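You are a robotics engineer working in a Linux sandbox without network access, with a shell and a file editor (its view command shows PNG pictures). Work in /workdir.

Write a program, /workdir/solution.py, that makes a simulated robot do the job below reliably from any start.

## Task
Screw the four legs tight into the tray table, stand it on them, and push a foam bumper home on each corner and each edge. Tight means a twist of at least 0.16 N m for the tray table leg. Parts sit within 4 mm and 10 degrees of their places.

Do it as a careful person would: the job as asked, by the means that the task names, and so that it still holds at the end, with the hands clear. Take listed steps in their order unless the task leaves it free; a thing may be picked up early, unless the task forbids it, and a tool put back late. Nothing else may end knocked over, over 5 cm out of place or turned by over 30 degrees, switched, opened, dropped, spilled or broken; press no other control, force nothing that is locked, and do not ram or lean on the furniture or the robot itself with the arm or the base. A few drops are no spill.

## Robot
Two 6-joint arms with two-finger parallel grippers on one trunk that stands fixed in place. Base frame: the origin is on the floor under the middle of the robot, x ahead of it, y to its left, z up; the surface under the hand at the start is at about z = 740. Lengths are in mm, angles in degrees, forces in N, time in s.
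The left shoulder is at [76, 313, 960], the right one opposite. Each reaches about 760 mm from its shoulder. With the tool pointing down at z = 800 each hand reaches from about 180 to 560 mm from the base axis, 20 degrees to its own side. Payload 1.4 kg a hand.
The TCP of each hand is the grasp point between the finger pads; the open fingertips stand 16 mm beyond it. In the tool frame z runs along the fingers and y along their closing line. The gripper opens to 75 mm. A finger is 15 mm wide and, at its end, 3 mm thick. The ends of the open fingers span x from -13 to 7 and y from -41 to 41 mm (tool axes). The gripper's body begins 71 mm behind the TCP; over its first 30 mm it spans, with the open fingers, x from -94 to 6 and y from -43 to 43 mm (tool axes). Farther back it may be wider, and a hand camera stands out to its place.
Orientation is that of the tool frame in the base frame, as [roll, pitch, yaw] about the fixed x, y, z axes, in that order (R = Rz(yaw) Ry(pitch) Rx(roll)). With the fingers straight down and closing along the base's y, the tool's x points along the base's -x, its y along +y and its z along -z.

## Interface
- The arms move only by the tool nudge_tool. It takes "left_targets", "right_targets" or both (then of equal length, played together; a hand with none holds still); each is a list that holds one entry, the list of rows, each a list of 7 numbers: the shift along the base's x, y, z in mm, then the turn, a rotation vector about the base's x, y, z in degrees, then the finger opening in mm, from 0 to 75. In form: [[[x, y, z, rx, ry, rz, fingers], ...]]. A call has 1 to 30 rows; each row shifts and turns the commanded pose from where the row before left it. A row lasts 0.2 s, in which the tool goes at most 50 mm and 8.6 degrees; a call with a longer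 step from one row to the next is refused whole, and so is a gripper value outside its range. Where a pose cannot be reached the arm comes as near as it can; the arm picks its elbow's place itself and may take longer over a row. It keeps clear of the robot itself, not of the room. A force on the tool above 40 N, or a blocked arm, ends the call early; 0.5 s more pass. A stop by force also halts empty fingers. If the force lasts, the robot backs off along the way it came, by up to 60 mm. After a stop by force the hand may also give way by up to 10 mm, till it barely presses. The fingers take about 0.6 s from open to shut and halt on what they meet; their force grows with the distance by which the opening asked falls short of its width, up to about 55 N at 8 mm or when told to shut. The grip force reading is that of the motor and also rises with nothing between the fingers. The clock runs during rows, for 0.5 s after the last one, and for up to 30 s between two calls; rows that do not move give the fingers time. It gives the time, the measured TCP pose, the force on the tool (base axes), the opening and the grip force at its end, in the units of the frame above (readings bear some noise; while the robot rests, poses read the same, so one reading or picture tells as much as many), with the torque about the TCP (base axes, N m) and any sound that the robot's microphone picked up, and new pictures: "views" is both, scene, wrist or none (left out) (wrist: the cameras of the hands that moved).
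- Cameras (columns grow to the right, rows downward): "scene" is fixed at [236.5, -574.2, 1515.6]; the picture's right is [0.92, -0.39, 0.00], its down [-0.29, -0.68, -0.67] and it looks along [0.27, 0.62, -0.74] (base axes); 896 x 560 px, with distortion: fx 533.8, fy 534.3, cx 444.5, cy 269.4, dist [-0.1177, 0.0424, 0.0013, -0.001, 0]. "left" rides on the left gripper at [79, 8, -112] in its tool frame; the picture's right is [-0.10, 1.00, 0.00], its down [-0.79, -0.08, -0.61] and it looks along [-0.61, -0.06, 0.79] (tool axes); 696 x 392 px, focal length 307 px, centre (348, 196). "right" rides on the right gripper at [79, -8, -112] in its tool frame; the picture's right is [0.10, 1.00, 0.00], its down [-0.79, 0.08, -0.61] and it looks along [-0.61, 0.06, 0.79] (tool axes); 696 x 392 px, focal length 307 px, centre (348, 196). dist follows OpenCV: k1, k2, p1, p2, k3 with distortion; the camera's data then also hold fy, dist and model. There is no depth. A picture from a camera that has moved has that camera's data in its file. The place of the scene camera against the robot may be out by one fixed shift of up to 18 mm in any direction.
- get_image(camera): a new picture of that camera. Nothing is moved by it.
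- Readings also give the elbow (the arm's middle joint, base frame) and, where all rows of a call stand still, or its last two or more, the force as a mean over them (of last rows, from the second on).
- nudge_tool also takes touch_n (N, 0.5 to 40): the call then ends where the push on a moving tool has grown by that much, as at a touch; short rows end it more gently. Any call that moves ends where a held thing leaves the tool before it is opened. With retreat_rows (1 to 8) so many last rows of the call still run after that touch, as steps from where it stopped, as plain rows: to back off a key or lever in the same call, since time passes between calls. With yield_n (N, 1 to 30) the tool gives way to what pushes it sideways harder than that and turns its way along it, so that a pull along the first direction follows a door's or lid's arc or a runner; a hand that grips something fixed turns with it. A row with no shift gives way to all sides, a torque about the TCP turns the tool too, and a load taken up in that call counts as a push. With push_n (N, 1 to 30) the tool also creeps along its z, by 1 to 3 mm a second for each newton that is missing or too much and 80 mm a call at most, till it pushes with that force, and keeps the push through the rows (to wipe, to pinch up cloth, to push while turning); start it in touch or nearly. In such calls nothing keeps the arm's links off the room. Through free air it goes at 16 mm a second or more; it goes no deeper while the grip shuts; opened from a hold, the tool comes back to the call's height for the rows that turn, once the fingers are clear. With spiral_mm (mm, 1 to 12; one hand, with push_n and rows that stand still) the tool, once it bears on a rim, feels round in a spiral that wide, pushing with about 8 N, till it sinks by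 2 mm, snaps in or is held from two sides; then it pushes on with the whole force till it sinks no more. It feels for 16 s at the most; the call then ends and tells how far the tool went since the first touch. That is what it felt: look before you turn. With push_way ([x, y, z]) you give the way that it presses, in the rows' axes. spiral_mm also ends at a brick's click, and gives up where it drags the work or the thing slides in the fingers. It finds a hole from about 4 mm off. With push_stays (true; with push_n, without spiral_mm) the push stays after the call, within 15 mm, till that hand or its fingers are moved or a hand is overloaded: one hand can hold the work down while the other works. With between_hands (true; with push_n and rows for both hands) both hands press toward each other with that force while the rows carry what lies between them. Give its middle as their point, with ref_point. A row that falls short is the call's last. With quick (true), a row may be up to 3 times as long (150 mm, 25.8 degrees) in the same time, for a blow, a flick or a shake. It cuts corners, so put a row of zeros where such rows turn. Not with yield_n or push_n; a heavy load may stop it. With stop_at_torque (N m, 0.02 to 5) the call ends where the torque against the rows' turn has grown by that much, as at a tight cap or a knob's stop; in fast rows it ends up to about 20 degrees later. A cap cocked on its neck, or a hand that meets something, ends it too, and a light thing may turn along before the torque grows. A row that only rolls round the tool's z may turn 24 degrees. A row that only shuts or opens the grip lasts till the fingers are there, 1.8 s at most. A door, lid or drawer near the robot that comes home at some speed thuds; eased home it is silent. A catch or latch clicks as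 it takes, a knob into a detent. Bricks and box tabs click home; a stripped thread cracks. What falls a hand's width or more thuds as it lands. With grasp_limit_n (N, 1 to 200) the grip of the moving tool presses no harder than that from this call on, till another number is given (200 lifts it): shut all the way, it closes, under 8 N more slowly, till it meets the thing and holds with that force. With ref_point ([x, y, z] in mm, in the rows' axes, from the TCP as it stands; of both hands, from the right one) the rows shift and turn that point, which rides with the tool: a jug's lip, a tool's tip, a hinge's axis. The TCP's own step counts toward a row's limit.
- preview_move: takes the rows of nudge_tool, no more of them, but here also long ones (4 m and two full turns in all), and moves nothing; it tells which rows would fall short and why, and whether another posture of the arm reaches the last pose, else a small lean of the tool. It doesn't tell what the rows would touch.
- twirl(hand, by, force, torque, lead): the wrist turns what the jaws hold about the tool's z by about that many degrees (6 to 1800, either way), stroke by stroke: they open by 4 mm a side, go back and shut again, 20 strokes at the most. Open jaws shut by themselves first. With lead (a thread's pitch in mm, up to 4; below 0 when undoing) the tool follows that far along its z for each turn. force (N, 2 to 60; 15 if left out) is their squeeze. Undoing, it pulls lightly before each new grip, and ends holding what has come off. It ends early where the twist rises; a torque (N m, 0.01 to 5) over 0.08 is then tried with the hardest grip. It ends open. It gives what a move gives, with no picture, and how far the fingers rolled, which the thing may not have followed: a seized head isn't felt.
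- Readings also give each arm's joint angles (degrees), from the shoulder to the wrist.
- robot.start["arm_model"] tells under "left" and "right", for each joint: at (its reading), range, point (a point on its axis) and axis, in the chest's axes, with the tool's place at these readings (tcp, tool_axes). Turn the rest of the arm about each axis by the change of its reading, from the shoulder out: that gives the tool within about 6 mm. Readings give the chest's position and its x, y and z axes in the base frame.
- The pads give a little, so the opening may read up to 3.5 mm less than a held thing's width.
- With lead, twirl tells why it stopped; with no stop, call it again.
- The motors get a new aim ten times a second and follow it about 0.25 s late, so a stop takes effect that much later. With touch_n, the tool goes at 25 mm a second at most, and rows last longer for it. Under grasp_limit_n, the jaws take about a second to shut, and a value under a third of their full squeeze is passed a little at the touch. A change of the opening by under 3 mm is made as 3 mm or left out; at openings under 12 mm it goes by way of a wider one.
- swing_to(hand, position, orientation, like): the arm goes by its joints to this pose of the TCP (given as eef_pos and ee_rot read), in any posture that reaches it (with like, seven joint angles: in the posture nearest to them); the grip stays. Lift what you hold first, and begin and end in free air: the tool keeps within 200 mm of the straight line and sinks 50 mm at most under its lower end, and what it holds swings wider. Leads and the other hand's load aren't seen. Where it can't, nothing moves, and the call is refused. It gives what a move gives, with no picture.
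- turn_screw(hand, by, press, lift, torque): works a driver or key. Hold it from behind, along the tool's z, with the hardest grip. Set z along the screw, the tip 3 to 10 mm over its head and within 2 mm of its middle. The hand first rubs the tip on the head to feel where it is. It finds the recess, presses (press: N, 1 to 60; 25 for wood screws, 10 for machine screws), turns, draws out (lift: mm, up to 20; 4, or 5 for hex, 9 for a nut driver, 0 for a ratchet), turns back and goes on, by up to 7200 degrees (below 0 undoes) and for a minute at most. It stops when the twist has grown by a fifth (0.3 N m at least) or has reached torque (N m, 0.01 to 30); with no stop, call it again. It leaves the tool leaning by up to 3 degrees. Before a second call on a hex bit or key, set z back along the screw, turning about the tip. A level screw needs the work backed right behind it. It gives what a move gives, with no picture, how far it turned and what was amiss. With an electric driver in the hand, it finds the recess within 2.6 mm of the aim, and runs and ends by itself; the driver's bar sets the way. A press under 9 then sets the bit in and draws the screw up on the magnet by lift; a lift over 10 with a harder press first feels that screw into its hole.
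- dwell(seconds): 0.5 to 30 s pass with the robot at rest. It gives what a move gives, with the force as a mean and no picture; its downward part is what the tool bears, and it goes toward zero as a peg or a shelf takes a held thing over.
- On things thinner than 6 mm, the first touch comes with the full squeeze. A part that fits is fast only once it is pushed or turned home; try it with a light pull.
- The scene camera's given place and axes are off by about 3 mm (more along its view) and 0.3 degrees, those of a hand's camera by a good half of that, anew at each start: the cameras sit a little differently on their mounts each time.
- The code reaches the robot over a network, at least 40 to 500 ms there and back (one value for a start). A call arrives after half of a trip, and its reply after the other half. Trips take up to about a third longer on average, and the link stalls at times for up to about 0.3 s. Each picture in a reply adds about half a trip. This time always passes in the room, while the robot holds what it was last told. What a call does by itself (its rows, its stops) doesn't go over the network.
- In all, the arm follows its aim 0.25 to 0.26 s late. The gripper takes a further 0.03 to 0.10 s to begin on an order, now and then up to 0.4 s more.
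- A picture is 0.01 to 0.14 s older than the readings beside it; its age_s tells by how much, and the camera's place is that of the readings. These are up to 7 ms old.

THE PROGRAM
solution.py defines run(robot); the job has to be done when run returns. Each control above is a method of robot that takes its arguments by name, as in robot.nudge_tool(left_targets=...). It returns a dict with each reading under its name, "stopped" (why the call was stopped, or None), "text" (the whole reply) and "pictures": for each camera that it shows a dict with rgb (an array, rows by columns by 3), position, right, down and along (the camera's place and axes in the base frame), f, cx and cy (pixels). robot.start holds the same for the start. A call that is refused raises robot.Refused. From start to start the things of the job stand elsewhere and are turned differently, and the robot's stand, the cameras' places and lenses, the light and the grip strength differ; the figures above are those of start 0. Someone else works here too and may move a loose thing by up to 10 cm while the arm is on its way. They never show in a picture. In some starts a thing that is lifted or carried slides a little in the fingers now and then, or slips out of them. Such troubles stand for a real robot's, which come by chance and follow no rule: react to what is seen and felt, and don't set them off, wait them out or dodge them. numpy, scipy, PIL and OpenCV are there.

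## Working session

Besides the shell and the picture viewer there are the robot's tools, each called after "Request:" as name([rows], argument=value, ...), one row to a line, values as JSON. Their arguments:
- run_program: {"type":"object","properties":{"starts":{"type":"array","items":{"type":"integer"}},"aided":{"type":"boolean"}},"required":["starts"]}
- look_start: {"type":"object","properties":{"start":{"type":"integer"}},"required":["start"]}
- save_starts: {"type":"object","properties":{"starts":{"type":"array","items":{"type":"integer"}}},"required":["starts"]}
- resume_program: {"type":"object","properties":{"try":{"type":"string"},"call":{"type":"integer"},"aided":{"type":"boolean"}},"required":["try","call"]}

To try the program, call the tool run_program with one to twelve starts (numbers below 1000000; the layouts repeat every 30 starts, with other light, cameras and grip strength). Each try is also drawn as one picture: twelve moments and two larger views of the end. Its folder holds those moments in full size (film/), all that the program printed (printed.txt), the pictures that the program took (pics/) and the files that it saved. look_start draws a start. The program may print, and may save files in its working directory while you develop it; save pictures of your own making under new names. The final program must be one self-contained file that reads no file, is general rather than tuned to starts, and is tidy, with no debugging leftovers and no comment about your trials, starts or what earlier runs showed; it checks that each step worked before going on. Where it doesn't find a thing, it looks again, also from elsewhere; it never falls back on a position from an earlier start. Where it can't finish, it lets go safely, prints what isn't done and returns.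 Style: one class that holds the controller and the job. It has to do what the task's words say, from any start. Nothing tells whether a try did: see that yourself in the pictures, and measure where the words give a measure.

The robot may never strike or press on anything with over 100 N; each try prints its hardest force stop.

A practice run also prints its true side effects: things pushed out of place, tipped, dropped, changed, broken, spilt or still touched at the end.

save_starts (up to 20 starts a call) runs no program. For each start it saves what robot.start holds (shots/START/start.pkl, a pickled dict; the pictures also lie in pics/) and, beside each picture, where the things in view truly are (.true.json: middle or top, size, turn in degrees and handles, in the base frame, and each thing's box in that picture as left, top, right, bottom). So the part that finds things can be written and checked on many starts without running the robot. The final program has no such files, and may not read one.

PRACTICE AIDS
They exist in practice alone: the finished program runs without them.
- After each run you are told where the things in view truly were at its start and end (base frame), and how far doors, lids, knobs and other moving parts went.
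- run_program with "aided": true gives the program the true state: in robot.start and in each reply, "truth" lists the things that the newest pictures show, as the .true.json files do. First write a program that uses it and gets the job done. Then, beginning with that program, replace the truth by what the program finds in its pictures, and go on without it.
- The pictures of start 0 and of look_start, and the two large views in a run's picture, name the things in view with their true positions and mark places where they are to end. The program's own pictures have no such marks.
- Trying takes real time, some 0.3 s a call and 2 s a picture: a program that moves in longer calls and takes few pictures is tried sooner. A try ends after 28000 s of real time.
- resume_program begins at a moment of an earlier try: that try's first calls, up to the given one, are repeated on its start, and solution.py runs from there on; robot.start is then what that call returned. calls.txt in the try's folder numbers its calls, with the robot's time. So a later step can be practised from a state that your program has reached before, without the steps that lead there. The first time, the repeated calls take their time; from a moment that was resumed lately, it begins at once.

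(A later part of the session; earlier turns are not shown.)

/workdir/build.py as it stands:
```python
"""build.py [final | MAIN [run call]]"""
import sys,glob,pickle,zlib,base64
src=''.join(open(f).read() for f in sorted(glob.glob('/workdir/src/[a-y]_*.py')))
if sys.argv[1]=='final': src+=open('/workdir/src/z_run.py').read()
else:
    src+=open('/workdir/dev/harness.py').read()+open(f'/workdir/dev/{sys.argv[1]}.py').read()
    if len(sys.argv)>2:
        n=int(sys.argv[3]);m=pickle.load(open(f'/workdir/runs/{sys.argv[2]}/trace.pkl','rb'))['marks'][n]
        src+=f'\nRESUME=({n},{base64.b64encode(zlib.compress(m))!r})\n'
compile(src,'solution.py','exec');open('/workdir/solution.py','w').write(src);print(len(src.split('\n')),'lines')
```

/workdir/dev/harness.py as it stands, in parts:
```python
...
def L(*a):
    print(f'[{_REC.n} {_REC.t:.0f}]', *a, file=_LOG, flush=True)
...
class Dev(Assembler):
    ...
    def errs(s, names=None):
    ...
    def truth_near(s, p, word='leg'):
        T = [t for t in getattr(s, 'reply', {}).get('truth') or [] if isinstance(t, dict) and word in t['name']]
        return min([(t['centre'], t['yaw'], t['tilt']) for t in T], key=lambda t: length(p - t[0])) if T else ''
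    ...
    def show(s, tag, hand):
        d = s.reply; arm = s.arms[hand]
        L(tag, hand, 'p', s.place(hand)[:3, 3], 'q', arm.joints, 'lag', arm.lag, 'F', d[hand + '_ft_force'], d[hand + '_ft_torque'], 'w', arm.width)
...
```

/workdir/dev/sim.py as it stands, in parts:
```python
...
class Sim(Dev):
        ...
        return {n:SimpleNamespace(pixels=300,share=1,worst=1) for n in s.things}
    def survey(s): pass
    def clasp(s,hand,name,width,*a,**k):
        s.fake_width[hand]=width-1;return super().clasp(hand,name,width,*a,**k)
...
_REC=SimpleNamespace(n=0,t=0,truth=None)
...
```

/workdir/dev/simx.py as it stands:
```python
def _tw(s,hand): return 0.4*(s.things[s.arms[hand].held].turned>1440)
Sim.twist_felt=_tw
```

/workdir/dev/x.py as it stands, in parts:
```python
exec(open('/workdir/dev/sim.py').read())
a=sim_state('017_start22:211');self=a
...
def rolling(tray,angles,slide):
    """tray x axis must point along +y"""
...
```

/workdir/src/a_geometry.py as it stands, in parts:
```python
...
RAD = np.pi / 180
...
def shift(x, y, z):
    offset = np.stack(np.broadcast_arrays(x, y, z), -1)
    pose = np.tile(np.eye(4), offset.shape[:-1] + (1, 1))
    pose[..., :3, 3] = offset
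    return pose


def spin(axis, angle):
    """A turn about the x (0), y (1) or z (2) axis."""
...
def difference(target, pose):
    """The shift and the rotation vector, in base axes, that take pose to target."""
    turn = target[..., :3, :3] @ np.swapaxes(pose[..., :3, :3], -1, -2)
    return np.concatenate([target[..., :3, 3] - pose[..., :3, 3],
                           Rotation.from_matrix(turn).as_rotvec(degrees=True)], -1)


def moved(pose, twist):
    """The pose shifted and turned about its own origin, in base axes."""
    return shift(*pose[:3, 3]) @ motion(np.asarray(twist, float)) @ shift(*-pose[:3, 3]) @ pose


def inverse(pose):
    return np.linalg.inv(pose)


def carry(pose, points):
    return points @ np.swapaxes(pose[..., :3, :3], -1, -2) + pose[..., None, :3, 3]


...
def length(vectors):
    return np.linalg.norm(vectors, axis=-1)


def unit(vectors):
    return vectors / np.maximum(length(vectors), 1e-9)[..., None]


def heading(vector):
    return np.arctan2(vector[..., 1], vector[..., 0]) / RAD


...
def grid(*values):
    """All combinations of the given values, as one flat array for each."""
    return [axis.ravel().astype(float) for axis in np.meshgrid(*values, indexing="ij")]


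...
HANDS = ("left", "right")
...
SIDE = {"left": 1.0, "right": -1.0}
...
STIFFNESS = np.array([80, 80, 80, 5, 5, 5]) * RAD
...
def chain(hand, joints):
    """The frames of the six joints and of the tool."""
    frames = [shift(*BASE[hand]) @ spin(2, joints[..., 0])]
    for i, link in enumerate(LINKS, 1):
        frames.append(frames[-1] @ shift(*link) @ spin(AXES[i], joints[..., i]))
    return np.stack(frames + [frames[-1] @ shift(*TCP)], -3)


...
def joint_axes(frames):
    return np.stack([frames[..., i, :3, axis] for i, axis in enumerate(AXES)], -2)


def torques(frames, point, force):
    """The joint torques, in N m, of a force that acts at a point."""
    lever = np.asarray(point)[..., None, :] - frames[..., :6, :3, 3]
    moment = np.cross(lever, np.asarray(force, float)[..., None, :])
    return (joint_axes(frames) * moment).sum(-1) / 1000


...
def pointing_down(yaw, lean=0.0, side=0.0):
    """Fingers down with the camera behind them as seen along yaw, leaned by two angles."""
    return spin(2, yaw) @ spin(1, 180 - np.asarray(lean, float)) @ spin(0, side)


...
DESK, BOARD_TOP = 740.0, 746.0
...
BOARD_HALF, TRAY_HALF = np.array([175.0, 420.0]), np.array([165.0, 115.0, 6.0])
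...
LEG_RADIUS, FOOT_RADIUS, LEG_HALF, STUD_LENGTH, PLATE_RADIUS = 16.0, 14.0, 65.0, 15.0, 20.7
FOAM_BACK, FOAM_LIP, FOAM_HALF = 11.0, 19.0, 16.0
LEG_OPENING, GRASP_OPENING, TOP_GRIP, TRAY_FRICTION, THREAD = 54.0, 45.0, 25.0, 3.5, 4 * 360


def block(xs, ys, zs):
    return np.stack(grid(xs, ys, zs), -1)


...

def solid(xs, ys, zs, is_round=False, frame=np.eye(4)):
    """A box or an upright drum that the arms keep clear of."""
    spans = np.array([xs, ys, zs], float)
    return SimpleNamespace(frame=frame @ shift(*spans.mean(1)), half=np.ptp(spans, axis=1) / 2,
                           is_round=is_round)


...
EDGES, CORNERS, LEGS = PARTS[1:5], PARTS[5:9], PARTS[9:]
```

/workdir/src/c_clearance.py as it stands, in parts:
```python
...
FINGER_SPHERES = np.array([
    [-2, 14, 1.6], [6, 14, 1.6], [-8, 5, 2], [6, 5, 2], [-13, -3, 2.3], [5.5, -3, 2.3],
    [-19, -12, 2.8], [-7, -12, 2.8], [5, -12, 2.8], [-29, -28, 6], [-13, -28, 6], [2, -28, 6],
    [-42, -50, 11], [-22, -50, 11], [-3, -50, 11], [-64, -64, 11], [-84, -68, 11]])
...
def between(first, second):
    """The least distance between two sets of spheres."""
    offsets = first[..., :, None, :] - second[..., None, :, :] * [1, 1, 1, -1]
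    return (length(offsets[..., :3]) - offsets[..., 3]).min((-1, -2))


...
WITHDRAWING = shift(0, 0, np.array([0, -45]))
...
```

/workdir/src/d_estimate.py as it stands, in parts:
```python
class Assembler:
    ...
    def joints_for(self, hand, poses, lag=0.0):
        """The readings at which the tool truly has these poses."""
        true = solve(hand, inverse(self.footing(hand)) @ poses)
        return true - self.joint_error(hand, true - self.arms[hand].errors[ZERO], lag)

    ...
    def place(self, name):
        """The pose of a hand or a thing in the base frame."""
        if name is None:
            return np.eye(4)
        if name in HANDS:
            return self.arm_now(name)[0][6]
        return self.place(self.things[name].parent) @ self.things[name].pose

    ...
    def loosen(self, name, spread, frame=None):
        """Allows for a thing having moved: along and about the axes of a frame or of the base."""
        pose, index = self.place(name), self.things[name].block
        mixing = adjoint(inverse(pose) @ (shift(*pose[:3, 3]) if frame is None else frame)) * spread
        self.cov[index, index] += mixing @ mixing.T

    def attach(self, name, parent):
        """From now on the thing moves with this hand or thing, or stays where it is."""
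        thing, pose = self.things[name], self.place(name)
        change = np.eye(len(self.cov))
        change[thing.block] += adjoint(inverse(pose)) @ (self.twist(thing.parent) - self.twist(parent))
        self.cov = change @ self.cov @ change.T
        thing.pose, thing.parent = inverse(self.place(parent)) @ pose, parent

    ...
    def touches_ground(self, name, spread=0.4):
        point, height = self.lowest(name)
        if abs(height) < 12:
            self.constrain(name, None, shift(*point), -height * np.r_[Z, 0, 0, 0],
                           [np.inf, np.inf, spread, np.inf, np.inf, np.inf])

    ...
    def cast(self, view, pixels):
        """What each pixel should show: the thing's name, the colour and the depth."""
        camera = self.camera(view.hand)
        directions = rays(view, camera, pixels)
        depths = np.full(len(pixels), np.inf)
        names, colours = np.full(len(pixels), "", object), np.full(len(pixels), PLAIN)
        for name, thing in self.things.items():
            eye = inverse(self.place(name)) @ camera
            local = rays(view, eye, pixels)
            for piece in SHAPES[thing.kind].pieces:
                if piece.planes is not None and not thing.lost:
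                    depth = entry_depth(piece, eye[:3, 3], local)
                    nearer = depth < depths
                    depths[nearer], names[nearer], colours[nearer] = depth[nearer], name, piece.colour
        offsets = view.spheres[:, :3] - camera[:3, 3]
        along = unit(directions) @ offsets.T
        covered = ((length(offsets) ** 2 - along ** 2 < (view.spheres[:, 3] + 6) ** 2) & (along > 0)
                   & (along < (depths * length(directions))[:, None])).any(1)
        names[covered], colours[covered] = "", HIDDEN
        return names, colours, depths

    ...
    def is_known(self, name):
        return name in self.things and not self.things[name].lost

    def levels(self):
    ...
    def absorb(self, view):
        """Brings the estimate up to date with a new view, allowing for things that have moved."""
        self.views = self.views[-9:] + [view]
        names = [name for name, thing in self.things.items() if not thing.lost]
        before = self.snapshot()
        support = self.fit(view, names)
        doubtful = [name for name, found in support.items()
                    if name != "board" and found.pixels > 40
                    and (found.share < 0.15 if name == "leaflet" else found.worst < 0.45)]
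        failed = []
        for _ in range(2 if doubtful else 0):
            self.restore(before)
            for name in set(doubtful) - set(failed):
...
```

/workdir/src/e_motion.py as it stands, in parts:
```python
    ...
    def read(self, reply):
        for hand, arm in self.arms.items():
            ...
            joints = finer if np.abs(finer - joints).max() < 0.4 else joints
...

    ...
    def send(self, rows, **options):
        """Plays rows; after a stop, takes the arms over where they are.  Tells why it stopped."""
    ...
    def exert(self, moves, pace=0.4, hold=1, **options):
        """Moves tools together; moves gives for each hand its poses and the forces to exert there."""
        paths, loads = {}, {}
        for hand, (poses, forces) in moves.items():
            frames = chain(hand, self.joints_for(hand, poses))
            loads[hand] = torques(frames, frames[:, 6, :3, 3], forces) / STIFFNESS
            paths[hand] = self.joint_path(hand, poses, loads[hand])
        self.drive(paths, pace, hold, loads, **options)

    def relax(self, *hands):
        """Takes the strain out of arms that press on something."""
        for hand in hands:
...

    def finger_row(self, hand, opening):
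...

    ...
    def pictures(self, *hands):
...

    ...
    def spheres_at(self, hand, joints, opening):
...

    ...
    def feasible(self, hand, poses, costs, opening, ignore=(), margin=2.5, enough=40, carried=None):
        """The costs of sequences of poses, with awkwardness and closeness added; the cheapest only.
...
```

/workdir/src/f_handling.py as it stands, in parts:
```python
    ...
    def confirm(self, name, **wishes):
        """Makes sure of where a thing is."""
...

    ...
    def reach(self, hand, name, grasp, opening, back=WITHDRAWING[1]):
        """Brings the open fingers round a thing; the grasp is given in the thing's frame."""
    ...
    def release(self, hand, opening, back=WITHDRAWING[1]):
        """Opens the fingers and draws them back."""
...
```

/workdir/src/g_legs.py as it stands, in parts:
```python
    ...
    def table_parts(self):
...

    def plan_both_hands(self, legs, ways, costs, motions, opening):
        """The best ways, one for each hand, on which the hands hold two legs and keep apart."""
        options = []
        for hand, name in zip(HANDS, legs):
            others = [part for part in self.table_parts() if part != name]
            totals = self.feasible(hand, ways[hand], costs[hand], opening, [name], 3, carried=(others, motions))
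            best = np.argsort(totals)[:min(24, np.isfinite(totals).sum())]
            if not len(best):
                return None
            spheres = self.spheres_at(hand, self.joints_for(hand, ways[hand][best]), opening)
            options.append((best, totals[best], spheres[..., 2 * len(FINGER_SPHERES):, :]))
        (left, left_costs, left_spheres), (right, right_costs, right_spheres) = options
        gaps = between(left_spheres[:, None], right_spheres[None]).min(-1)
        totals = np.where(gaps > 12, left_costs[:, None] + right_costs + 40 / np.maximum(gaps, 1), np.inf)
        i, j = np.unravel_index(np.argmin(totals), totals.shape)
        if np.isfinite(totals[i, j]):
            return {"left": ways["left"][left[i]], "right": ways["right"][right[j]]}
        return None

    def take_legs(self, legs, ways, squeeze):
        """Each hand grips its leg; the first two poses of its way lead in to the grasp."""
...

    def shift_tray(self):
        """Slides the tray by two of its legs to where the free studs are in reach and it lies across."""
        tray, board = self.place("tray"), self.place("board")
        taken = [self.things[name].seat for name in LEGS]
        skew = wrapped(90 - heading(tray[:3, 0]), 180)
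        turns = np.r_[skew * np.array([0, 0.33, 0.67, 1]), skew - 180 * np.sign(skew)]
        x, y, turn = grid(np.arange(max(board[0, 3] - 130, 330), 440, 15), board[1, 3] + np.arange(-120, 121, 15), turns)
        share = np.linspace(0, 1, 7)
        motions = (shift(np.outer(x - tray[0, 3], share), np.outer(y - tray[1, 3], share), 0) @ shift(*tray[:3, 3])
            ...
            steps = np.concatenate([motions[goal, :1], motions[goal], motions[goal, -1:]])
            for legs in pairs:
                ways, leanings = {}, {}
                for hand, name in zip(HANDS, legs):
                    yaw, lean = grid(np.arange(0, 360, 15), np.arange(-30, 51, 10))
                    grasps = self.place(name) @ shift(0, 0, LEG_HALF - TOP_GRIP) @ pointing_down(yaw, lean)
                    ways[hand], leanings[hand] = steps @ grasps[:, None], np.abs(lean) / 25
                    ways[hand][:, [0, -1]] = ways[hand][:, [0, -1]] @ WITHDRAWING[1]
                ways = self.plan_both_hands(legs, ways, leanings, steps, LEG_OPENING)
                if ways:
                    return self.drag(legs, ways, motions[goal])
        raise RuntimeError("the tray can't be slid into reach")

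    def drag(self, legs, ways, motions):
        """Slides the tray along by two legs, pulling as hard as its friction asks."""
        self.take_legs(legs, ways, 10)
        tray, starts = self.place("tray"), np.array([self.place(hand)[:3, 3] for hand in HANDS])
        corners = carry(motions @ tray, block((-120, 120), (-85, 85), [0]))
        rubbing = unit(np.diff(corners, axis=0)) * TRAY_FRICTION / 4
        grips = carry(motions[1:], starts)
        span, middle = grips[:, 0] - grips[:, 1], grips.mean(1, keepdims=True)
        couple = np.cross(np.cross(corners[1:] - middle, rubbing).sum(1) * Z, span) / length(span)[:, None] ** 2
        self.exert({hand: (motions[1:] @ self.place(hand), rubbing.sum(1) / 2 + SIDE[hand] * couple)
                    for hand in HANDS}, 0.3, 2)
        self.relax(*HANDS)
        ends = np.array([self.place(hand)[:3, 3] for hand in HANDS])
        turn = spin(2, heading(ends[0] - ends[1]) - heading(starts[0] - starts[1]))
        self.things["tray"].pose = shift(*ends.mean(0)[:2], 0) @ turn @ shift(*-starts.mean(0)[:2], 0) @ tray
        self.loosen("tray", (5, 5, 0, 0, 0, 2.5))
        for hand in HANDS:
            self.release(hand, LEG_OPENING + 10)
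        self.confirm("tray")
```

```bash
cd /workdir; python3 - <<'E'
p='src/a_geometry.py';s=open(p).read()
s=s.replace('''LEG_OPENING, GRASP_OPENING, TOP_GRIP, TRAY_FRICTION, THREAD = 54.0, 45.0, 25.0, 3.5, 4 * 360
''','''LEG_OPENING, GRASP_OPENING, TOP_GRIP, TRAY_FRICTION, THREAD = 54.0, 45.0, 25.0, 3.5, 4 * 360
TABLE_WEIGHT, TABLE_CENTRE, ON_EDGE = 8.8, np.array([[0, 0, 23.0]]), 104.5
TABLE_SECTION = np.array([[0, side * y, z] for side in (-1, 1) for y, z in ((115, -6), (115, 6), (81, 137.0))])
''')
s=s.replace('''def solid(xs''','''def rolling(table, angles):
    """The poses of the table as it rolls over its long edges and feet, without sliding."""
    poses = [table]
    for turned in table @ spin(0, angles):
        points = carry(turned, TABLE_SECTION)
        lowest = np.argmin(points[:, 2])
        offset = carry(poses[-1], TABLE_SECTION)[lowest] - points[lowest]
        poses.append(shift(*offset[:2], BOARD_TOP - points[lowest, 2]) @ turned)
    return np.array(poses[1:])


def solid(xs''')
open(p,'w').write(s)
p='src/e_motion.py';s=open(p).read()
s=s.replace('''        """Moves tools together; moves gives for each hand its poses and the forces to exert there."""
        paths, loads = {}, {}
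        for hand, (poses, forces) in moves.items():
            frames = chain(hand, self.joints_for(hand, poses))
            loads[hand] = torques(frames, frames[:, 6, :3, 3], forces) / STIFFNESS
''','''        """Moves tools together; moves gives each hand's poses, and the forces and moments to exert there."""
        paths, loads = {}, {}
        for hand, (poses, forces, *moments) in moves.items():
            frames = chain(hand, self.joints_for(hand, poses))
            twisting = sum((joint_axes(frames) * moment[..., None, :]).sum(-1) for moment in moments)
            loads[hand] = (torques(frames, frames[:, 6, :3, 3], forces) + twisting) / STIFFNESS
''')
open(p,'w').write(s)
p='src/g_legs.py';s=open(p).read()
old=s[s.index('    def plan_both_hands'):s.index('    def shift_tray')]
new='''    def plan_both_hands(self, parts, ways, costs, motions, opening):
        """The best ways, one for each hand, on which the hands hold two parts of the table and keep apart."""
        options = []
        for hand, name in zip(HANDS, parts):
            others = [part for part in self.table_parts() if part != name or name == "tray"]
            totals = self.feasible(hand, ways[hand], costs[hand], opening, [name], 3, carried=(others, motions))
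            best = np.argsort(totals)[:min(24, np.isfinite(totals).sum())]
            if not len(best):
                return None
            spheres = self.spheres_at(hand, self.joints_for(hand, ways[hand][best]), opening)
            options.append((best, totals[best], spheres[..., 2 * len(FINGER_SPHERES):, :]))
        (left, left_costs, left_spheres), (right, right_costs, right_spheres) = options
        gaps = between(left_spheres[:, None], right_spheres[None]).min(-1)
        totals = np.where(gaps > 12, left_costs[:, None] + right_costs + 40 / np.maximum(gaps, 1), np.inf)
        i, j = np.unravel_index(np.argmin(totals), totals.shape)
        if not np.isfinite(totals[i, j]):
            return None
        return SimpleNamespace(parts=parts, motions=motions, opening=opening, cost=totals[i, j],
                               ways={"left": ways["left"][left[i]], "right": ways["right"][right[j]]})

    def take_table(self, plan, width, squeeze):
        """Each hand grips its part; the first two poses of its way lead in to the grasp."""
        grasps = {hand: inverse(self.place(name)) @ plan.ways[hand][1] for hand, name in zip(HANDS, plan.parts)}
        for hand, name in zip(HANDS, plan.parts):
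            self.reach(hand, name, grasps[hand], plan.opening, inverse(plan.ways[hand][1]) @ plan.ways[hand][0])
            self.clasp(hand, name, width, squeeze)

'''
s=s.replace(old,new)
s=s.replace('''                ways = self.plan_both_hands(legs, ways, leanings, steps, LEG_OPENING)
                if ways:
                    return self.drag(legs, ways, motions[goal])''','''                plan = self.plan_both_hands(legs, ways, leanings, steps, LEG_OPENING)
                if plan:
                    return self.drag(plan)''')
s=s.replace('''    def drag(self, legs, ways, motions):
        """Slides the tray along by two legs, pulling as hard as its friction asks."""
        self.take_legs(legs, ways, 10)
''','''    def drag(self, plan):
        """Slides the tray along by two legs, pulling as hard as its friction asks."""
        self.take_table(plan, 29, 10)
        motions = plan.motions[1:-1]
''')
open(p,'w').write(s)
E
cat > src/h_turn.py <<'E'

    # ---------------------------------------------------------------------- turning the table over

    def across(self):
        """The tray's pose, turned by half a turn if need be so that its x axis points to the left."""
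        return self.place("tray") @ spin(2, 0 if self.place("tray")[1, 0] > 0 else 180)

    def plan_tipping(self):
        """The hands lift the far legs and turn with them, then let them pivot in the pads."""
        table, board = self.across(), self.place("board")
        outward, best = -table[:3, 1], None
        legs = [max(LEGS, key=lambda name: self.place(name)[:3, 3] @ (outward + SIDE[hand] * table[:3, 0]))
                for hand in HANDS]
        for rigid, spare in zip(*grid((65, 55), (10, 35, 60))):
            angles = np.r_[0, np.linspace(0, rigid, 6), np.linspace(rigid, ON_EDGE, 6)[1:], ON_EDGE]
            poses = rolling(table, -angles)
            feet = carry(inverse(board) @ poses[-1], block((-117, 117), [81], [137]))[:, 0].min()
            slide = (spare - BOARD_HALF[0] - feet) * np.minimum(angles / rigid, 1)
            motions = shift(*np.outer(outward, slide)) @ poses @ inverse(table)
            first, last = grid(np.arange(-20, 41, 5), np.arange(0, 61, 5))
            leans = first[:, None] + np.minimum(angles, rigid)
            leans += (last - leans[:, -1])[:, None] * np.maximum(angles - rigid, 0) / (ON_EDGE - rigid)
            ways = {}
            for hand, name in zip(HANDS, legs):
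                hinges = (motions @ self.place(name) @ shift(0, 0, LEG_HALF - 45))[:, :3, 3]
                ways[hand] = shift(*hinges.T) @ pointing_down(heading(outward), leans)
                ways[hand][:, [0, -1]] = ways[hand][:, [0, -1]] @ WITHDRAWING[1]
            costs = (first - last + 60) / 60 + (65 - rigid) / 20 + 8 / spare
            plan = self.plan_both_hands(legs, ways, dict.fromkeys(HANDS, costs), motions, LEG_OPENING)
            if plan and (best is None or plan.cost < best.cost):
                best = plan
        return best

    def tip_onto_edge(self, plan):
        """Tips the table toward the robot till it rests on a long edge and two feet."""
        before = self.place("tray")
        self.take_table(plan, 29, 20)
        table, start = self.across(), self.place("tray")
        motions = (start @ inverse(before) @ plan.motions @ before @ inverse(start))[1:-1]
        along, steps = table[:3, 0], np.arange(len(motions))
        edge, centre = (carry(motions @ table, point)[:, 0] for point in (np.array([[0, 115, -6.0]]), TABLE_CENTRE))
        moves = {}
        for hand in HANDS:
            way = plan.ways[hand][1:-1]
            hinges = carry(motions, self.place(hand)[None, :3, 3])[:, 0]
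            poses = shift(*(hinges - way[:, :3, 3]).T) @ way
            radial = hinges - edge
            radial -= np.outer(radial @ along, along)
            weight = np.cross(centre - edge, Z) @ along * TABLE_WEIGHT / 2
            rubbing = np.where(steps > 5, -0.16, 0)
            turning = np.cross(along, radial) * ((weight + 1000 * rubbing) / length(radial) ** 2)[:, None]
            pressing = np.interp(steps, (0, 3, 5, 6, 8, 10), (-1.2, -2, 2, 3.5, 3, 0))
            moves[hand] = poses, turning - unit(radial) * pressing[:, None], -np.outer(rubbing, along) * 0
        for first, last in ((0, 3), (3, 6), (6, 8), (8, 11)):
            self.exert({hand: [part[first:last] for part in move] for hand, move in moves.items()}, 0.3, 2)
            self.things["tray"].pose = motions[last - 1] @ start
            for hand in HANDS:
                self.show("tip", hand)
                L("   miss", difference(moves[hand][0][last - 1], self.place(hand)), self.truth_near(edge[0], "top"))
        self.relax(*HANDS)
        self.loosen("tray", (10, 5, 0, 0, 0, 3))
        for hand in HANDS:
            self.release(hand, LEG_OPENING + 10)
        self.confirm("tray")

    def rim_grasps(self, table, side, spots, angles):
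        """Pinches on a short edge of the slab, at these spots along it and turned by these angles."""
        spot, angle, roll = grid(spots, angles, (90, -90))
        return (table @ spin(2, 90 - 90 * side) @ shift(TRAY_HALF[0] - 12, spot, 0) @ spin(2, angle)
                @ spin(1, -90) @ spin(2, roll + 90) @ spin(2, 90)), np.abs(spot) / 40 + (angle / 50) ** 2
E
cat > dev/m_t1.py <<'E'
def main(a):
    p=a.plan_tipping()
    if p is None: raise SystemExit('no plan')
    L('plan',p.cost,[(np.arcsin(p.ways[h][[1,6,-1],0,2])/RAD).round() for h in HANDS],(p.motions[-1]@a.place('tray'))[:3,3])
    a.tip_onto_edge(p)
E
python3 dev/sim.py m_t1 017_start22:211 -v
```

```text
plan 1.9286818428662484 [array([-10.,  55.,  40.]), array([-5., 60., 40.])] [359.   21.  858.8]
MARK tip_onto_edge 
  grip left 0 -> 28 [0, 0, 0]
  grip right 0 -> 28 [0, 0, 0]
tip left p [424.8 135.9 913.7] q [-26.7  20.8  92.4  45.6  -6.  -23.7] lag [-0.3 -1.2 -0.4 -0.8 -0.1 -0.2] F [0, 0, 0] [0, 0, 0] w 28
   miss [ 0.4 -0.1 -0.1 -0.  -0.  -0. ] 
tip right p [417.9 -97.1 912.6] q [30.9 21.5 93.1 45.9 12.3 33.5] lag [ 0.7 -2.4  0.6 -0.9  0.3  0.3] F [0, 0, 0] [0, 0, 0] w 28
   miss [-0.1  0.  -0.1 -0.  -0.   0. ] 
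tip left p [384.7 136.8 952.5] q [-40.9 -12.7 134.2   4.2 -30.7 -24.7] lag [-0.3  0.   0.7  3.5  0.6  0.8] F [0, 0, 0] [0, 0, 0] w 28
   miss [ 0.3 -0.1 -0.3  0.   0.   0. ] 
tip right p [378.8 -96.3 950.1] q [ 46.7  -6.8 133.3   3.7  41.3  32.6] lag [ 0.6 -1.2  1.6  2.7 -1.  -0.4] F [0, 0, 0] [0, 0, 0] w 28
   miss [-0.1  0.   0.   0.  -0.   0. ] 
tip left p [329.  138.  941.5] q [-47.6 -18.6 136.4  17.3 -32.3 -33.8] lag [-0.2  0.2  0.9  4.7  0.7  0.1] F [0, 0, 0] [0, 0, 0] w 28
   miss [ 0.4 -0.  -0.2  0.1  0.   0. ] 
tip right p [323.8 -95.1 939. ] q [ 52.8 -10.9 132.7  20.5  40.8  44.1] lag [ 0.5 -1.   0.4  3.6 -2.4  0.2] F [0, 0, 0] [0, 0, 0] w 28
   miss [-0.2  0.2 -0.1 -0.  -0.   0.1] 
tip left p [255.9 139.8 900.8] q [-58.4 -21.4 142.4  27.9 -32.1 -49. ] lag [-0.2 -0.5 -0.1 -0.3  0.  -0.1] F [0, 0, 0] [0, 0, 0] w 28
   miss [ 0.3 -0.1 -0.   0.   0.   0. ] 
tip right p [251.4 -93.6 898.4] q [ 61.2 -10.8 135.7  32.8  35.8  59.2] lag [ 0.5  1.1  0.9 -0.4  0.3  0.3] F [0, 0, 0] [0, 0, 0] w 28
   miss [-0.   0.3  0.   0.1 -0.   0. ] 
== 017_start22:211 calls 17 pics 3 t 45 cpu 4
```

```bash
cd /workdir; sed -i 's/-np.outer(rubbing, along) \* 0/-np.outer(rubbing, along)/' src/h_turn.py; python3 build.py m_t1 017_start22 211
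```

```text
2013 lines
```

Request:
resume_program(try="017_start22", call=211, aided=true)

```text
start 22: the program ran to its end; ended at 789 s after 25 calls; force stops 0; side effects: none; picture: runs/018_start22/film.png
truly, at the start (base frame, mm): tray table top middle [360.0, 10.0, 760.0], turned -90.0 degrees; tray table leg middle [498.0, 287.0, 761.0], turned 95.0 degrees; tray table leg middle [468.0, 377.0, 761.0], turned -96.0 degrees; tray table leg middle [446.0, 215.0, 811.0], turned 16.0 degrees; tray table leg middle [507.0, 191.0, 762.0], turned -177.0 degrees; corner bumper middle [321.0, 244.0, 762.0], turned 45.0 degrees; corner bumper middle [321.0, 344.0, 762.0], turned 45.0 degrees; corner bumper middle [231.0, 244.0, 762.0], turned 45.0 degrees; corner bumper middle [231.0, 344.0, 762.0], turned 45.0 degrees; long edge bumper middle [360.0, -211.0, 762.0], turned 0.0 degrees; short edge bumper middle [280.0, -336.0, 762.0], turned 0.0 degrees; long edge bumper middle [360.0, -273.0, 762.0], turned 0.0 degrees; short edge bumper middle [440.0, -336.0, 762.0], turned 0.0 degrees; work board middle [360.0, 10.0, 743.0], turned -90.0 degrees; tray table leaflet middle [710.0, 101.0, 873.0], turned -87.0 degrees
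truly, at the end (base frame, mm): tray table top middle [447.0, 14.0, 760.0], turned -91.0 degrees; tray table leg middle [383.0, 132.0, 825.0], turned -108.0 degrees; tray table leg middle [378.0, -102.0, 825.0], turned -112.0 degrees; tray table leg middle [517.0, 129.0, 825.0], turned 73.0 degrees; tray table leg middle [512.0, -105.0, 825.0], turned -129.0 degrees; corner bumper middle [321.0, 244.0, 762.0], turned 45.0 degrees; corner bumper middle [321.0, 344.0, 762.0], turned 45.0 degrees; corner bumper middle [232.0, 244.0, 762.0], turned 45.0 degrees; corner bumper middle [232.0, 344.0, 762.0], turned 45.0 degrees; long edge bumper middle [360.0, -211.0, 762.0], turned 0.0 degrees; short edge bumper middle [280.0, -336.0, 762.0], turned 0.0 degrees; long edge bumper middle [360.0, -273.0, 762.0], turned 0.0 degrees; short edge bumper middle [440.0, -336.0, 762.0], turned 0.0 degrees; work board middle [360.0, 10.0, 743.0], turned -90.0 degrees; tray table leaflet middle [710.0, 101.0, 873.0], turned -87.0 degrees
calls 236 time 789.1 cpu 8 wall 112
```

```bash
cd /workdir; cut -c1-220 runs/018_start22/log.txt | head -70
```

```text
[211 0] plan 1.9286818428662484 [array([-10.,  55.,  40.]), array([-5., 60., 40.])] [359.   21.  858.8]
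[211 0] MARK tip_onto_edge 
[213 715]   look left innov 0.7 0.12 
[215 720]   grip left 0 -> 29.9 16.9
[217 728]   look right innov 0.7 0.11 le3:376/0.59/0.57
[219 733]   grip right 0 -> 29.5 16.5
[220 738] tip left p [418.  139.6 896.6] q [-26.2  21.3  95.5  43.4  -5.  -23.7] lag [-0.4 -1.7 -1.6 -0.9 -1.  -0.5] F [3.6, -2.2, -3.3] [0.18, 0.03, -0.01] w 29.5
[220 738]    miss [ 5.5 -0.7  2.9  0.2 -1.9 -0.3] ([394.0, 13.0, 806.0], -91.0, 25)
[220 738] tip right p [417.8 -96.1 905.3] q [30.6 22.7 92.8 45.9 11.5 33.4] lag [ 0.3 -2.5  0.5 -1.5  0.8  0.3] F [3.8, 1.5, -2.4] [0.01, 0.05, 0.02] w 29.5
[220 738]    miss [ 2.3  1.4  2.6 -0.1 -1.3 -0.1] ([394.0, 13.0, 806.0], -91.0, 25)
[221 745] tip left p [378.3 141.4 929.1] q [-39.4 -10.5 135.    5.4 -27.4 -24.4] lag [-0.2 -0.3  0.1 -0.4 -1.7  1.5] F [3.5, -2.6, -1.2] [0.02, 0.14, 0.1] w 29.5
[221 745]    miss [14.2 -1.9 11.3 -1.1 -4.9  1.2] ([395.0, 14.0, 840.0], -91.0, 48)
[221 745] tip right p [375.6 -93.  940. ] q [ 46.   -5.7 132.5   5.7  38.3  33.5] lag [ 0.2 -0.8  1.6  0.2  1.3 -1.7] F [1.4, 3.5, 1.7] [-0.04, 0.14, -0.17] w 29.5
[221 745]    miss [ 7.8 -1.   7.9 -0.5 -3.3 -1.2] ([395.0, 14.0, 840.0], -91.0, 48)
[222 749] tip left p [335.1 140.3 938.5] q [-45.2 -17.6 136.3  16.  -29.6 -31.2] lag [-0.1  1.1  1.   4.1  0.4 -1.2] F [3.9, -1.7, 4.1] [0.06, -0.09, -0.18] w 29.5
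[222 749]    miss [ 4.6  0.3 -6.5 -0.1 -1.1  1.2] ([373.0, 15.0, 852.0], -91.0, 60)
[222 749] tip right p [332.7 -91.  948.3] q [ 51.4 -10.9 131.5  19.5  39.3  43.2] lag [ 0.5  0.5  1.   5.2 -2.7  0.2] F [2.9, -1.5, 4.2] [0.09, -0.17, 0.04] w 29.5
[222 749]    miss [ -4.1  -1.8 -10.3  -2.1   0.7   0.1] ([373.0, 15.0, 852.0], -91.0, 60)
[223 752] tip left p [294.1 138.5 937.2] q [-54.  -23.6 139.7  23.1 -35.3 -44.4] lag [-0.8  2.9  1.8  2.2  5.7 -1.6] F [1.8, 4.1, 10.6] [0.03, -0.1, -0.11] w 29.5
[223 752]    miss [-24.7   3.7 -40.6   3.2   8.4  -2.8] ([349.0, 16.0, 860.0], -91.0, 73)
[223 752] tip right p [289.7 -88.8 943.2] q [ 59.4 -12.6 131.7  30.5  43.4  56.5] lag [ 0.7  3.8  3.8  2.6 -9.3  1.9] F [-2.0, -6.3, 18.2] [0.07, -0.17, 0.24] w 29.9
[223 752]    miss [-33.3  -2.5 -43.5  -1.9  10.7   3.2] ([349.0, 16.0, 860.0], -91.0, 73)
[226 758] SOUND heard: thud
[228 764]   look right innov 1.2 0.43 try:981/0.22/0.17! le2:60/0.00/0.09 le4:85/0.00/0.07
[231 773]   look right innov 0.6 0.27 le1:196/0.10/0.14 le2:229/0.08/0.10 le3:435/0.33/0.06 le4:298/0.00/0.02
[231 773] MARK find tray
[233 780]   look left innov 0.3 0.16 bod:470/0.58/0.11 sh2:53/0.50/0.27 le1:138/0.00/0.07 le2:134/0.00/0.07 le3:87/0.00/0.10 le4:53/0.00/0.17
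[233 780]     cand tray 0.68 1516 [444.4  22.4 752.5] [ 0. -0.  1.] [ 1. -0. -0.] 765/0.94 663/0.93
[233 780]     cand tray 0.68 1488 [444.4  22.3 752.5] [0. 0. 1.] [-1.  0.  0.] 768/0.93 663/0.94
[233 780]   search tray True [444.4  22.4 752.5] [ 0. -0.  1.] -91.0
[236 789]   look right innov 0.7 0.13 
[236 789] MARK end
```

View /workdir/runs/018_start22/film.png

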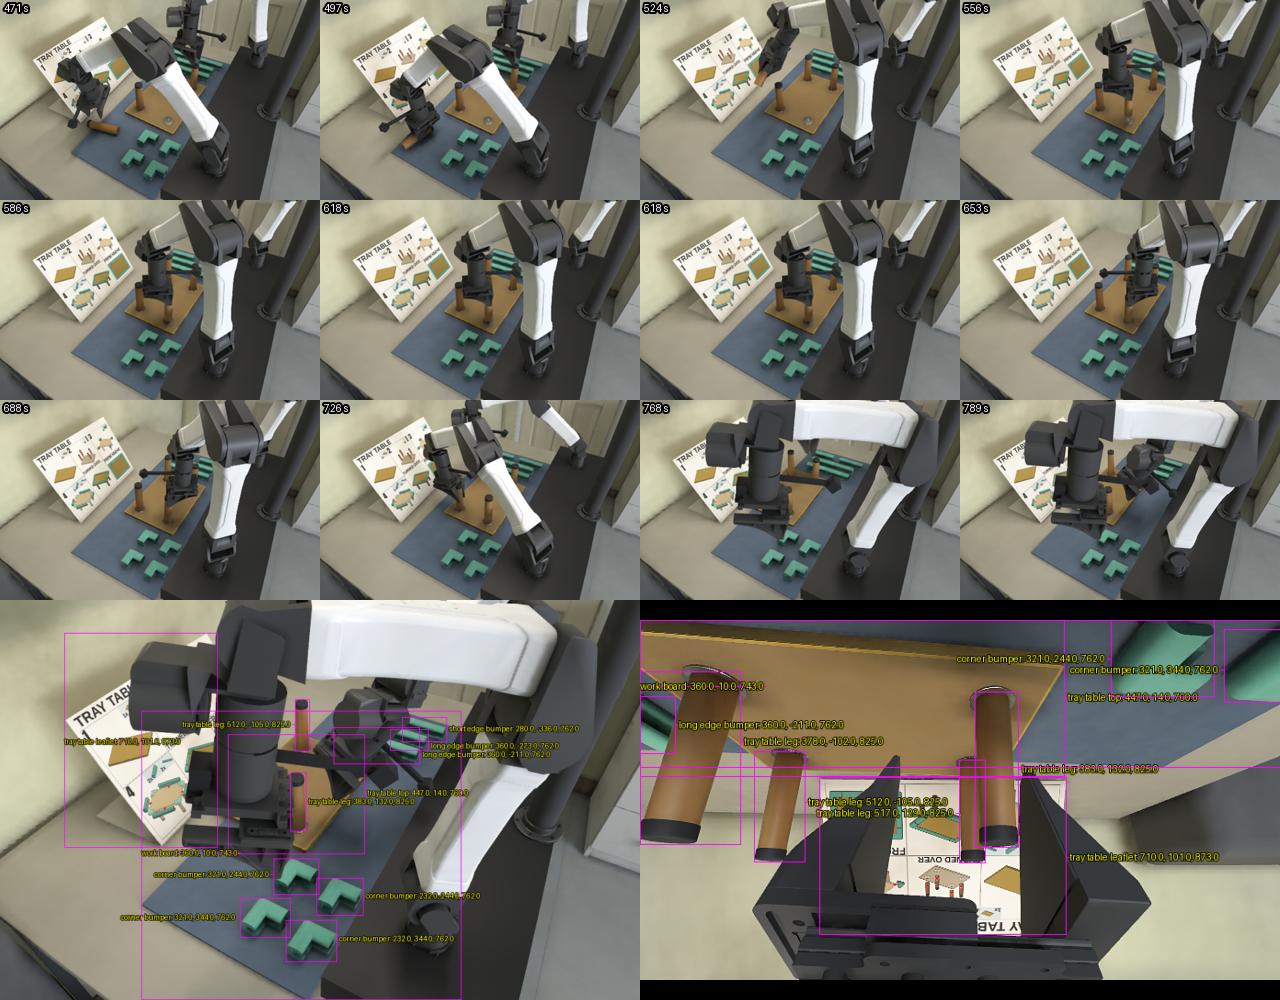

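```bash
cd /workdir; python3 - <<'E'
p='src/d_estimate.py';s=open(p).read()
s=s.replace('''                if piece.planes is not None and not thing.lost:''','''                if piece.planes is not None and self.is_known(name):''')
s=s.replace('''        return name in self.things and not self.things[name].lost
''','''        thing = self.things.get(name)
        return bool(thing) and not thing.lost and (thing.parent != "tray" or self.is_known("tray"))
''')
s=s.replace('''        names = [name for name, thing in self.things.items() if not thing.lost]
        before''','''        names = [name for name in self.things if self.is_known(name)]
        before''')
open(p,'w').write(s)
E
cat > src/h_turn.py <<'E'

    # ---------------------------------------------------------------------- turning the table over

    def across(self):
        """The tray's pose, turned by half a turn if need be so that its x axis points to the left."""
        return self.place("tray") @ spin(2, 0 if self.place("tray")[1, 0] > 0 else 180)

    def carry_table(self, motions, shares):
        """Both hands take the table through these motions, bearing these shares of its weight."""
        weights = np.multiply.outer(shares, Z) * TABLE_WEIGHT / 2
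        middle = np.mean([self.place(hand)[:3, 3] for hand in HANDS], 0)
        levers = motions[:, :3, :3] @ (carry(self.place("tray"), TABLE_CENTRE)[0] - middle)
        self.exert({hand: (motions @ self.place(hand), weights, np.cross(levers, weights) / 1000)
                    for hand in HANDS}, 0.4, 2)
        for hand in HANDS:
            self.show("carry", hand)
            L("   miss", difference(motions[-1] @ self.things and self.frames(hand, self.arms[hand].aim)[6], self.place(hand)) if 0 else self.arms[hand].aim - self.arms[hand].joints, self.truth_near(middle, "top"))

    def watch_table(self, spread, frame=None):
        """Looks at the table, which both hands hold and which may have moved by this much."""
        self.loosen("tray", spread, frame)
        if min(arm.width for arm in self.arms.values()) < 4:
            raise RuntimeError("the table slipped out of the fingers")
        supports = [self.absorb(view) for view in self.pictures(*HANDS)]
        L("   table", self.place("tray")[:3, 3], np.arccos(self.place("tray")[2, 2]) / RAD, self.errs(["tray"]))
        return any(self.is_seen("tray", support) for support in supports)

    def plan_tipping(self):
        """The hands lift the table by its far legs and turn with it, then let the legs pivot in the pads."""
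        table, board = self.across(), self.place("board")
        outward, best = -table[:3, 1], None
        legs = [max(LEGS, key=lambda name: self.place(name)[:3, 3] @ (outward + SIDE[hand] * table[:3, 0]))
                for hand in HANDS]
        for rigid, spare in zip(*grid((65, 55), (10, 35, 60))):
            angles = np.r_[0, np.linspace(0, rigid, 6), np.linspace(rigid, ON_EDGE, 6), ON_EDGE]
            poses = rolling(table, -angles)
            feet = carry(inverse(board) @ poses[-1], block((-117, 117), [81], [137]))[:, 0].min()
            slide = (spare - BOARD_HALF[0] - feet) * np.minimum(angles / rigid, 1)
            lifts = np.r_[0, 0, 8, 16, 16, 16, 16, np.zeros(7)]
            motions = shift(*np.outer(outward, slide) + np.outer(Z, lifts)) @ poses @ inverse(table)
            first, last = grid(np.arange(-20, 41, 5), np.arange(0, 61, 5))
            leans = first[:, None] + np.minimum(angles, rigid)
            leans += (last - leans[:, -1])[:, None] * np.maximum(angles - rigid, 0) / (ON_EDGE - rigid)
            ways = {}
            for hand, name in zip(HANDS, legs):
                hinges = (motions @ self.place(name) @ shift(0, 0, LEG_HALF - 45))[:, :3, 3]
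                ways[hand] = shift(*hinges.T) @ pointing_down(heading(outward), leans)
                ways[hand][:, [0, -1]] = ways[hand][:, [0, -1]] @ WITHDRAWING[1]
            costs = (first - last + 60) / 60 + (65 - rigid) / 20 + 8 / spare
            plan = self.plan_both_hands(legs, ways, dict.fromkeys(HANDS, costs), motions, LEG_OPENING)
            if plan and (best is None or plan.cost < best.cost):
                best = plan
        return best

    def tilt(self):
        return np.arccos(np.clip(self.place("tray")[2, 2], -1, 1)) / RAD

    def tip_onto_edge(self, plan):
        """Tips the table toward the robot till it rests on a long edge and two feet."""
        self.take_table(plan, 29, 200)
        self.attach("tray", "left")
        self.carry_table(plan.motions[1:7], [0.5, 1, 1, 1, 1, 1])
        self.watch_table((3, 1, 3, 1, 4, 1), self.place("left"))
        self.carry_table(shift(0, 0, [-3 - self.lowest("tray")[1]]), [0])
        self.attach("tray", None)
        self.send({hand: self.finger_row(hand, 0) for hand in HANDS}, grasp_limit_n=16)
        for share in (0.45, 0.65, 1, 1):
            self.touches_ground("tray")
            table, tilt = self.across(), self.tilt()
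            shares = np.linspace(0, share, 5)[1:]
            poses = rolling(table, -shares * (ON_EDGE - tilt))
            along, edge = table[:3, 0], carry(table, TABLE_SECTION)[3]
            weight = np.cross(carry(poses, TABLE_CENTRE)[:, 0] - edge, Z) @ along * TABLE_WEIGHT / 2
            moves = {}
            for hand in HANDS:
                now = self.place(hand)
                hinges = carry(poses @ inverse(table), now[None, :3, 3])[:, 0]
                turn = difference(plan.ways[hand][-2], now)[3:] @ along * np.r_[0, 0, 0, along]
                radial = np.cross(np.cross(along, hinges - edge), along)
                forces = (np.cross(along, radial) * ((weight - PIVOT_FRICTION) / length(radial) ** 2)[:, None]
                          - 2 * unit(radial))
                tools = np.array([moved(shift(*hinge - now[:3, 3]) @ now, turn * part)
                                  for hinge, part in zip(hinges, shares)])
                moves[hand] = tools, forces, along * PIVOT_FRICTION / 1000
            self.exert(moves, 0.3, 2)
            for hand in HANDS:
                self.show("tip", hand)
                L("   miss", difference(moves[hand][0][-1], self.place(hand)), self.truth_near(edge, "top"))
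            self.things["tray"].pose = poses[-1] @ inverse(table) @ self.place("tray")
            is_seen = self.watch_table((2, 4, 2, 4, 0.5, 1), poses[-1] @ shift(0, 115, 0))
            if is_seen and self.tilt() > ON_EDGE - 3:
                break
        self.relax(*HANDS)
        for hand in HANDS:
            self.release(hand, LEG_OPENING + 10)
        self.loosen("tray", (3, 3, 0, 0, 0, 1))
        self.confirm("tray")
E
sed -i 's/^TABLE_WEIGHT, TABLE_CENTRE, ON_EDGE = .*/TABLE_WEIGHT, TABLE_CENTRE, ON_EDGE, PIVOT_FRICTION = 8.8, np.array([[0, 0, 23.0]]), 104.5, 160.0/' src/a_geometry.py
python3 - <<'E'
p='/workdir/src/h_turn.py';s=open(p).read()
s=s.replace('''difference(motions[-1] @ self.things and self.frames(hand, self.arms[hand].aim)[6], self.place(hand)) if 0 else ''','')
open(p,'w').write(s)
p='/workdir/dev/sim.py';s=open(p).read()
s=s.replace('''    def survey(s): pass''','''    def pictures(s,*hands):
        s.pics+=len(hands);_REC.n+=1;_REC.t+=1.1;return list(hands)
    def absorb(s,view): return {n:SimpleNamespace(pixels=300,share=1,worst=1) for n in s.things}
    def survey(s): pass''')
open(p,'w').write(s)
E
python3 dev/sim.py m_t1 017_start22:211 -v
```

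```text
plan 1.9286818428662484 [array([-10.,  55.,  40.]), array([-5., 60., 40.])] [359.   21.  858.8]
MARK tip_onto_edge 
  grip left 0 -> 28 [0, 0, 0]
  grip right 0 -> 28 [0, 0, 0]
carry left p [384.6 136.8 968.1] q [-40.9 -13.9 131.1   7.5 -31.  -24.8] lag [ -0.2  -1.6  -1.3 -10.2  -3.3   0.7] F [0, 0, 0] [0, 0, 0] w 28
   miss [0. 0. 0. 0. 0. 0.] 
carry right p [378.8 -96.2 966.2] q [ 46.6  -8.3 130.4   6.9  41.6  32.7] lag [ 0.6 -2.9 -0.3 -9.3  4.4 -0.1] F [0, 0, 0] [0, 0, 0] w 28
   miss [ 0.  0.  0.  0. -0.  0.] 
   table [436.6  19.2 868.5] 64.9508958141416 {}
carry left p [384.4 137.2 948.6] q [-40.9 -12.1 134.8   3.2 -30.9 -24.9] lag [-0.2  2.3  0.  -0.8  0.6 -0.1] F [0, 0, 0] [0, 0, 0] w 28
   miss [0. 0. 0. 0. 0. 0.] 
carry right p [378.9 -96.5 946.7] q [ 46.7  -6.3 133.8   2.5  41.5  32.9] lag [ 0.6  1.2  1.  -1.  -0.4  0.3] F [0, 0, 0] [0, 0, 0] w 28
   miss [ 0.  0.  0.  0. -0.  0.] 
tip left p [322.1 138.2 937.6] q [-48.6 -19.  137.1  18.3 -32.5 -35.2] lag [-0.2  0.   0.6  4.3  1.3 -0.1] F [0, 0, 0] [0, 0, 0] w 28
   miss [ 0.4 -0.1 -0.2  0.1  0.   0. ] 
tip right p [318.3 -95.6 935.3] q [ 53.4 -10.9 133.   21.9  40.5  45.4] lag [ 0.5 -1.2  1.5  3.4 -2.9  0.2] F [0, 0, 0] [0, 0, 0] w 28
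   miss [-0.1  0.1  0.   0.  -0.   0. ] 
   table [402.8  20.  860.9] 82.86823480364228 {}
tip left p [278.  139.  914.8] q [-54.9 -21.1 140.4  25.3 -32.5 -44.1] lag [-0.1 -0.1  0.3  1.6  1.3 -0.1] F [0, 0, 0] [0, 0, 0] w 28
   miss [ 0.3 -0.1 -0.1  0.1  0.   0. ] 
tip right p [275.8 -95.3 912.6] q [ 58.1 -11.1 134.4  30.2  37.9  54.5] lag [ 0.4  1.5  1.3  1.  -1.3  0.2] F [0, 0, 0] [0, 0, 0] w 28
   miss [-0.4  0.4 -0.   0.  -0.   0.1] 
   table [375.3  20.5 860.9] 97.02835212277958 {}
tip left p [256.9 139.4 898.7] q [-58.  -20.8 142.7  27.1 -31.9 -48.7] lag [-0.   2.5  0.2  0.4  0.4 -0.2] F [0, 0, 0] [0, 0, 0] w 28
   miss [ 0.3 -0.1  0.1  0.  -0.   0. ] 
tip right p [255.8 -95.7 896.9] q [ 60.1 -10.4 135.8  32.2  35.7  58.5] lag [ 0.3  1.4  1.1 -0.1 -0.3  0.3] F [0, 0, 0] [0, 0, 0] w 28
   miss [-0.4  0.7  0.1  0.1 -0.   0.1] 
   table [361.1  20.6 858.8] 104.49988219328763 {}
== 017_start22:211 calls 24 pics 11 t 52 cpu 4
```

```bash
cd /workdir; python3 build.py m_t1 017_start22 211
```

```text
2041 lines
```

Request:
resume_program(try="017_start22", call=211, aided=true)

```text
start 22: the program ran to its end; ended at 773 s after 24 calls; force stops 0; side effects: none; picture: runs/019_start22/film.png
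truly, at the start (base frame, mm): tray table top middle [360.0, 10.0, 760.0], turned -90.0 degrees; tray table leg middle [498.0, 287.0, 761.0], turned 95.0 degrees; tray table leg middle [468.0, 377.0, 761.0], turned -96.0 degrees; tray table leg middle [446.0, 215.0, 811.0], turned 16.0 degrees; tray table leg middle [507.0, 191.0, 762.0], turned -177.0 degrees; corner bumper middle [321.0, 244.0, 762.0], turned 45.0 degrees; corner bumper middle [321.0, 344.0, 762.0], turned 45.0 degrees; corner bumper middle [231.0, 244.0, 762.0], turned 45.0 degrees; corner bumper middle [231.0, 344.0, 762.0], turned 45.0 degrees; long edge bumper middle [360.0, -211.0, 762.0], turned 0.0 degrees; short edge bumper middle [280.0, -336.0, 762.0], turned 0.0 degrees; long edge bumper middle [360.0, -273.0, 762.0], turned 0.0 degrees; short edge bumper middle [440.0, -336.0, 762.0], turned 0.0 degrees; work board middle [360.0, 10.0, 743.0], turned -90.0 degrees; tray table leaflet middle [710.0, 101.0, 873.0], turned -87.0 degrees
truly, at the end (base frame, mm): tray table top middle [372.0, 18.0, 857.0], turned -92.0 degrees; tray table leg middle [329.0, 137.0, 776.0], turned -87.0 degrees; tray table leg middle [322.0, -97.0, 776.0], turned -86.0 degrees; tray table leg middle [296.0, 138.0, 905.0], turned 92.0 degrees; tray table leg middle [288.0, -96.0, 905.0], turned -81.0 degrees; corner bumper middle [321.0, 244.0, 762.0], turned 45.0 degrees; corner bumper middle [321.0, 344.0, 762.0], turned 45.0 degrees; corner bumper middle [231.0, 244.0, 762.0], turned 45.0 degrees; corner bumper middle [231.0, 344.0, 762.0], turned 45.0 degrees; long edge bumper middle [360.0, -211.0, 762.0], turned 0.0 degrees; short edge bumper middle [280.0, -336.0, 762.0], turned 0.0 degrees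; long edge bumper middle [360.0, -273.0, 762.0], turned 0.0 degrees; short edge bumper middle [440.0, -336.0, 762.0], turned 0.0 degrees; work board middle [360.0, 10.0, 743.0], turned -90.0 degrees; tray table leaflet middle [710.0, 101.0, 873.0], turned -87.0 degrees
calls 235 time 772.5 cpu 7 wall 107
```

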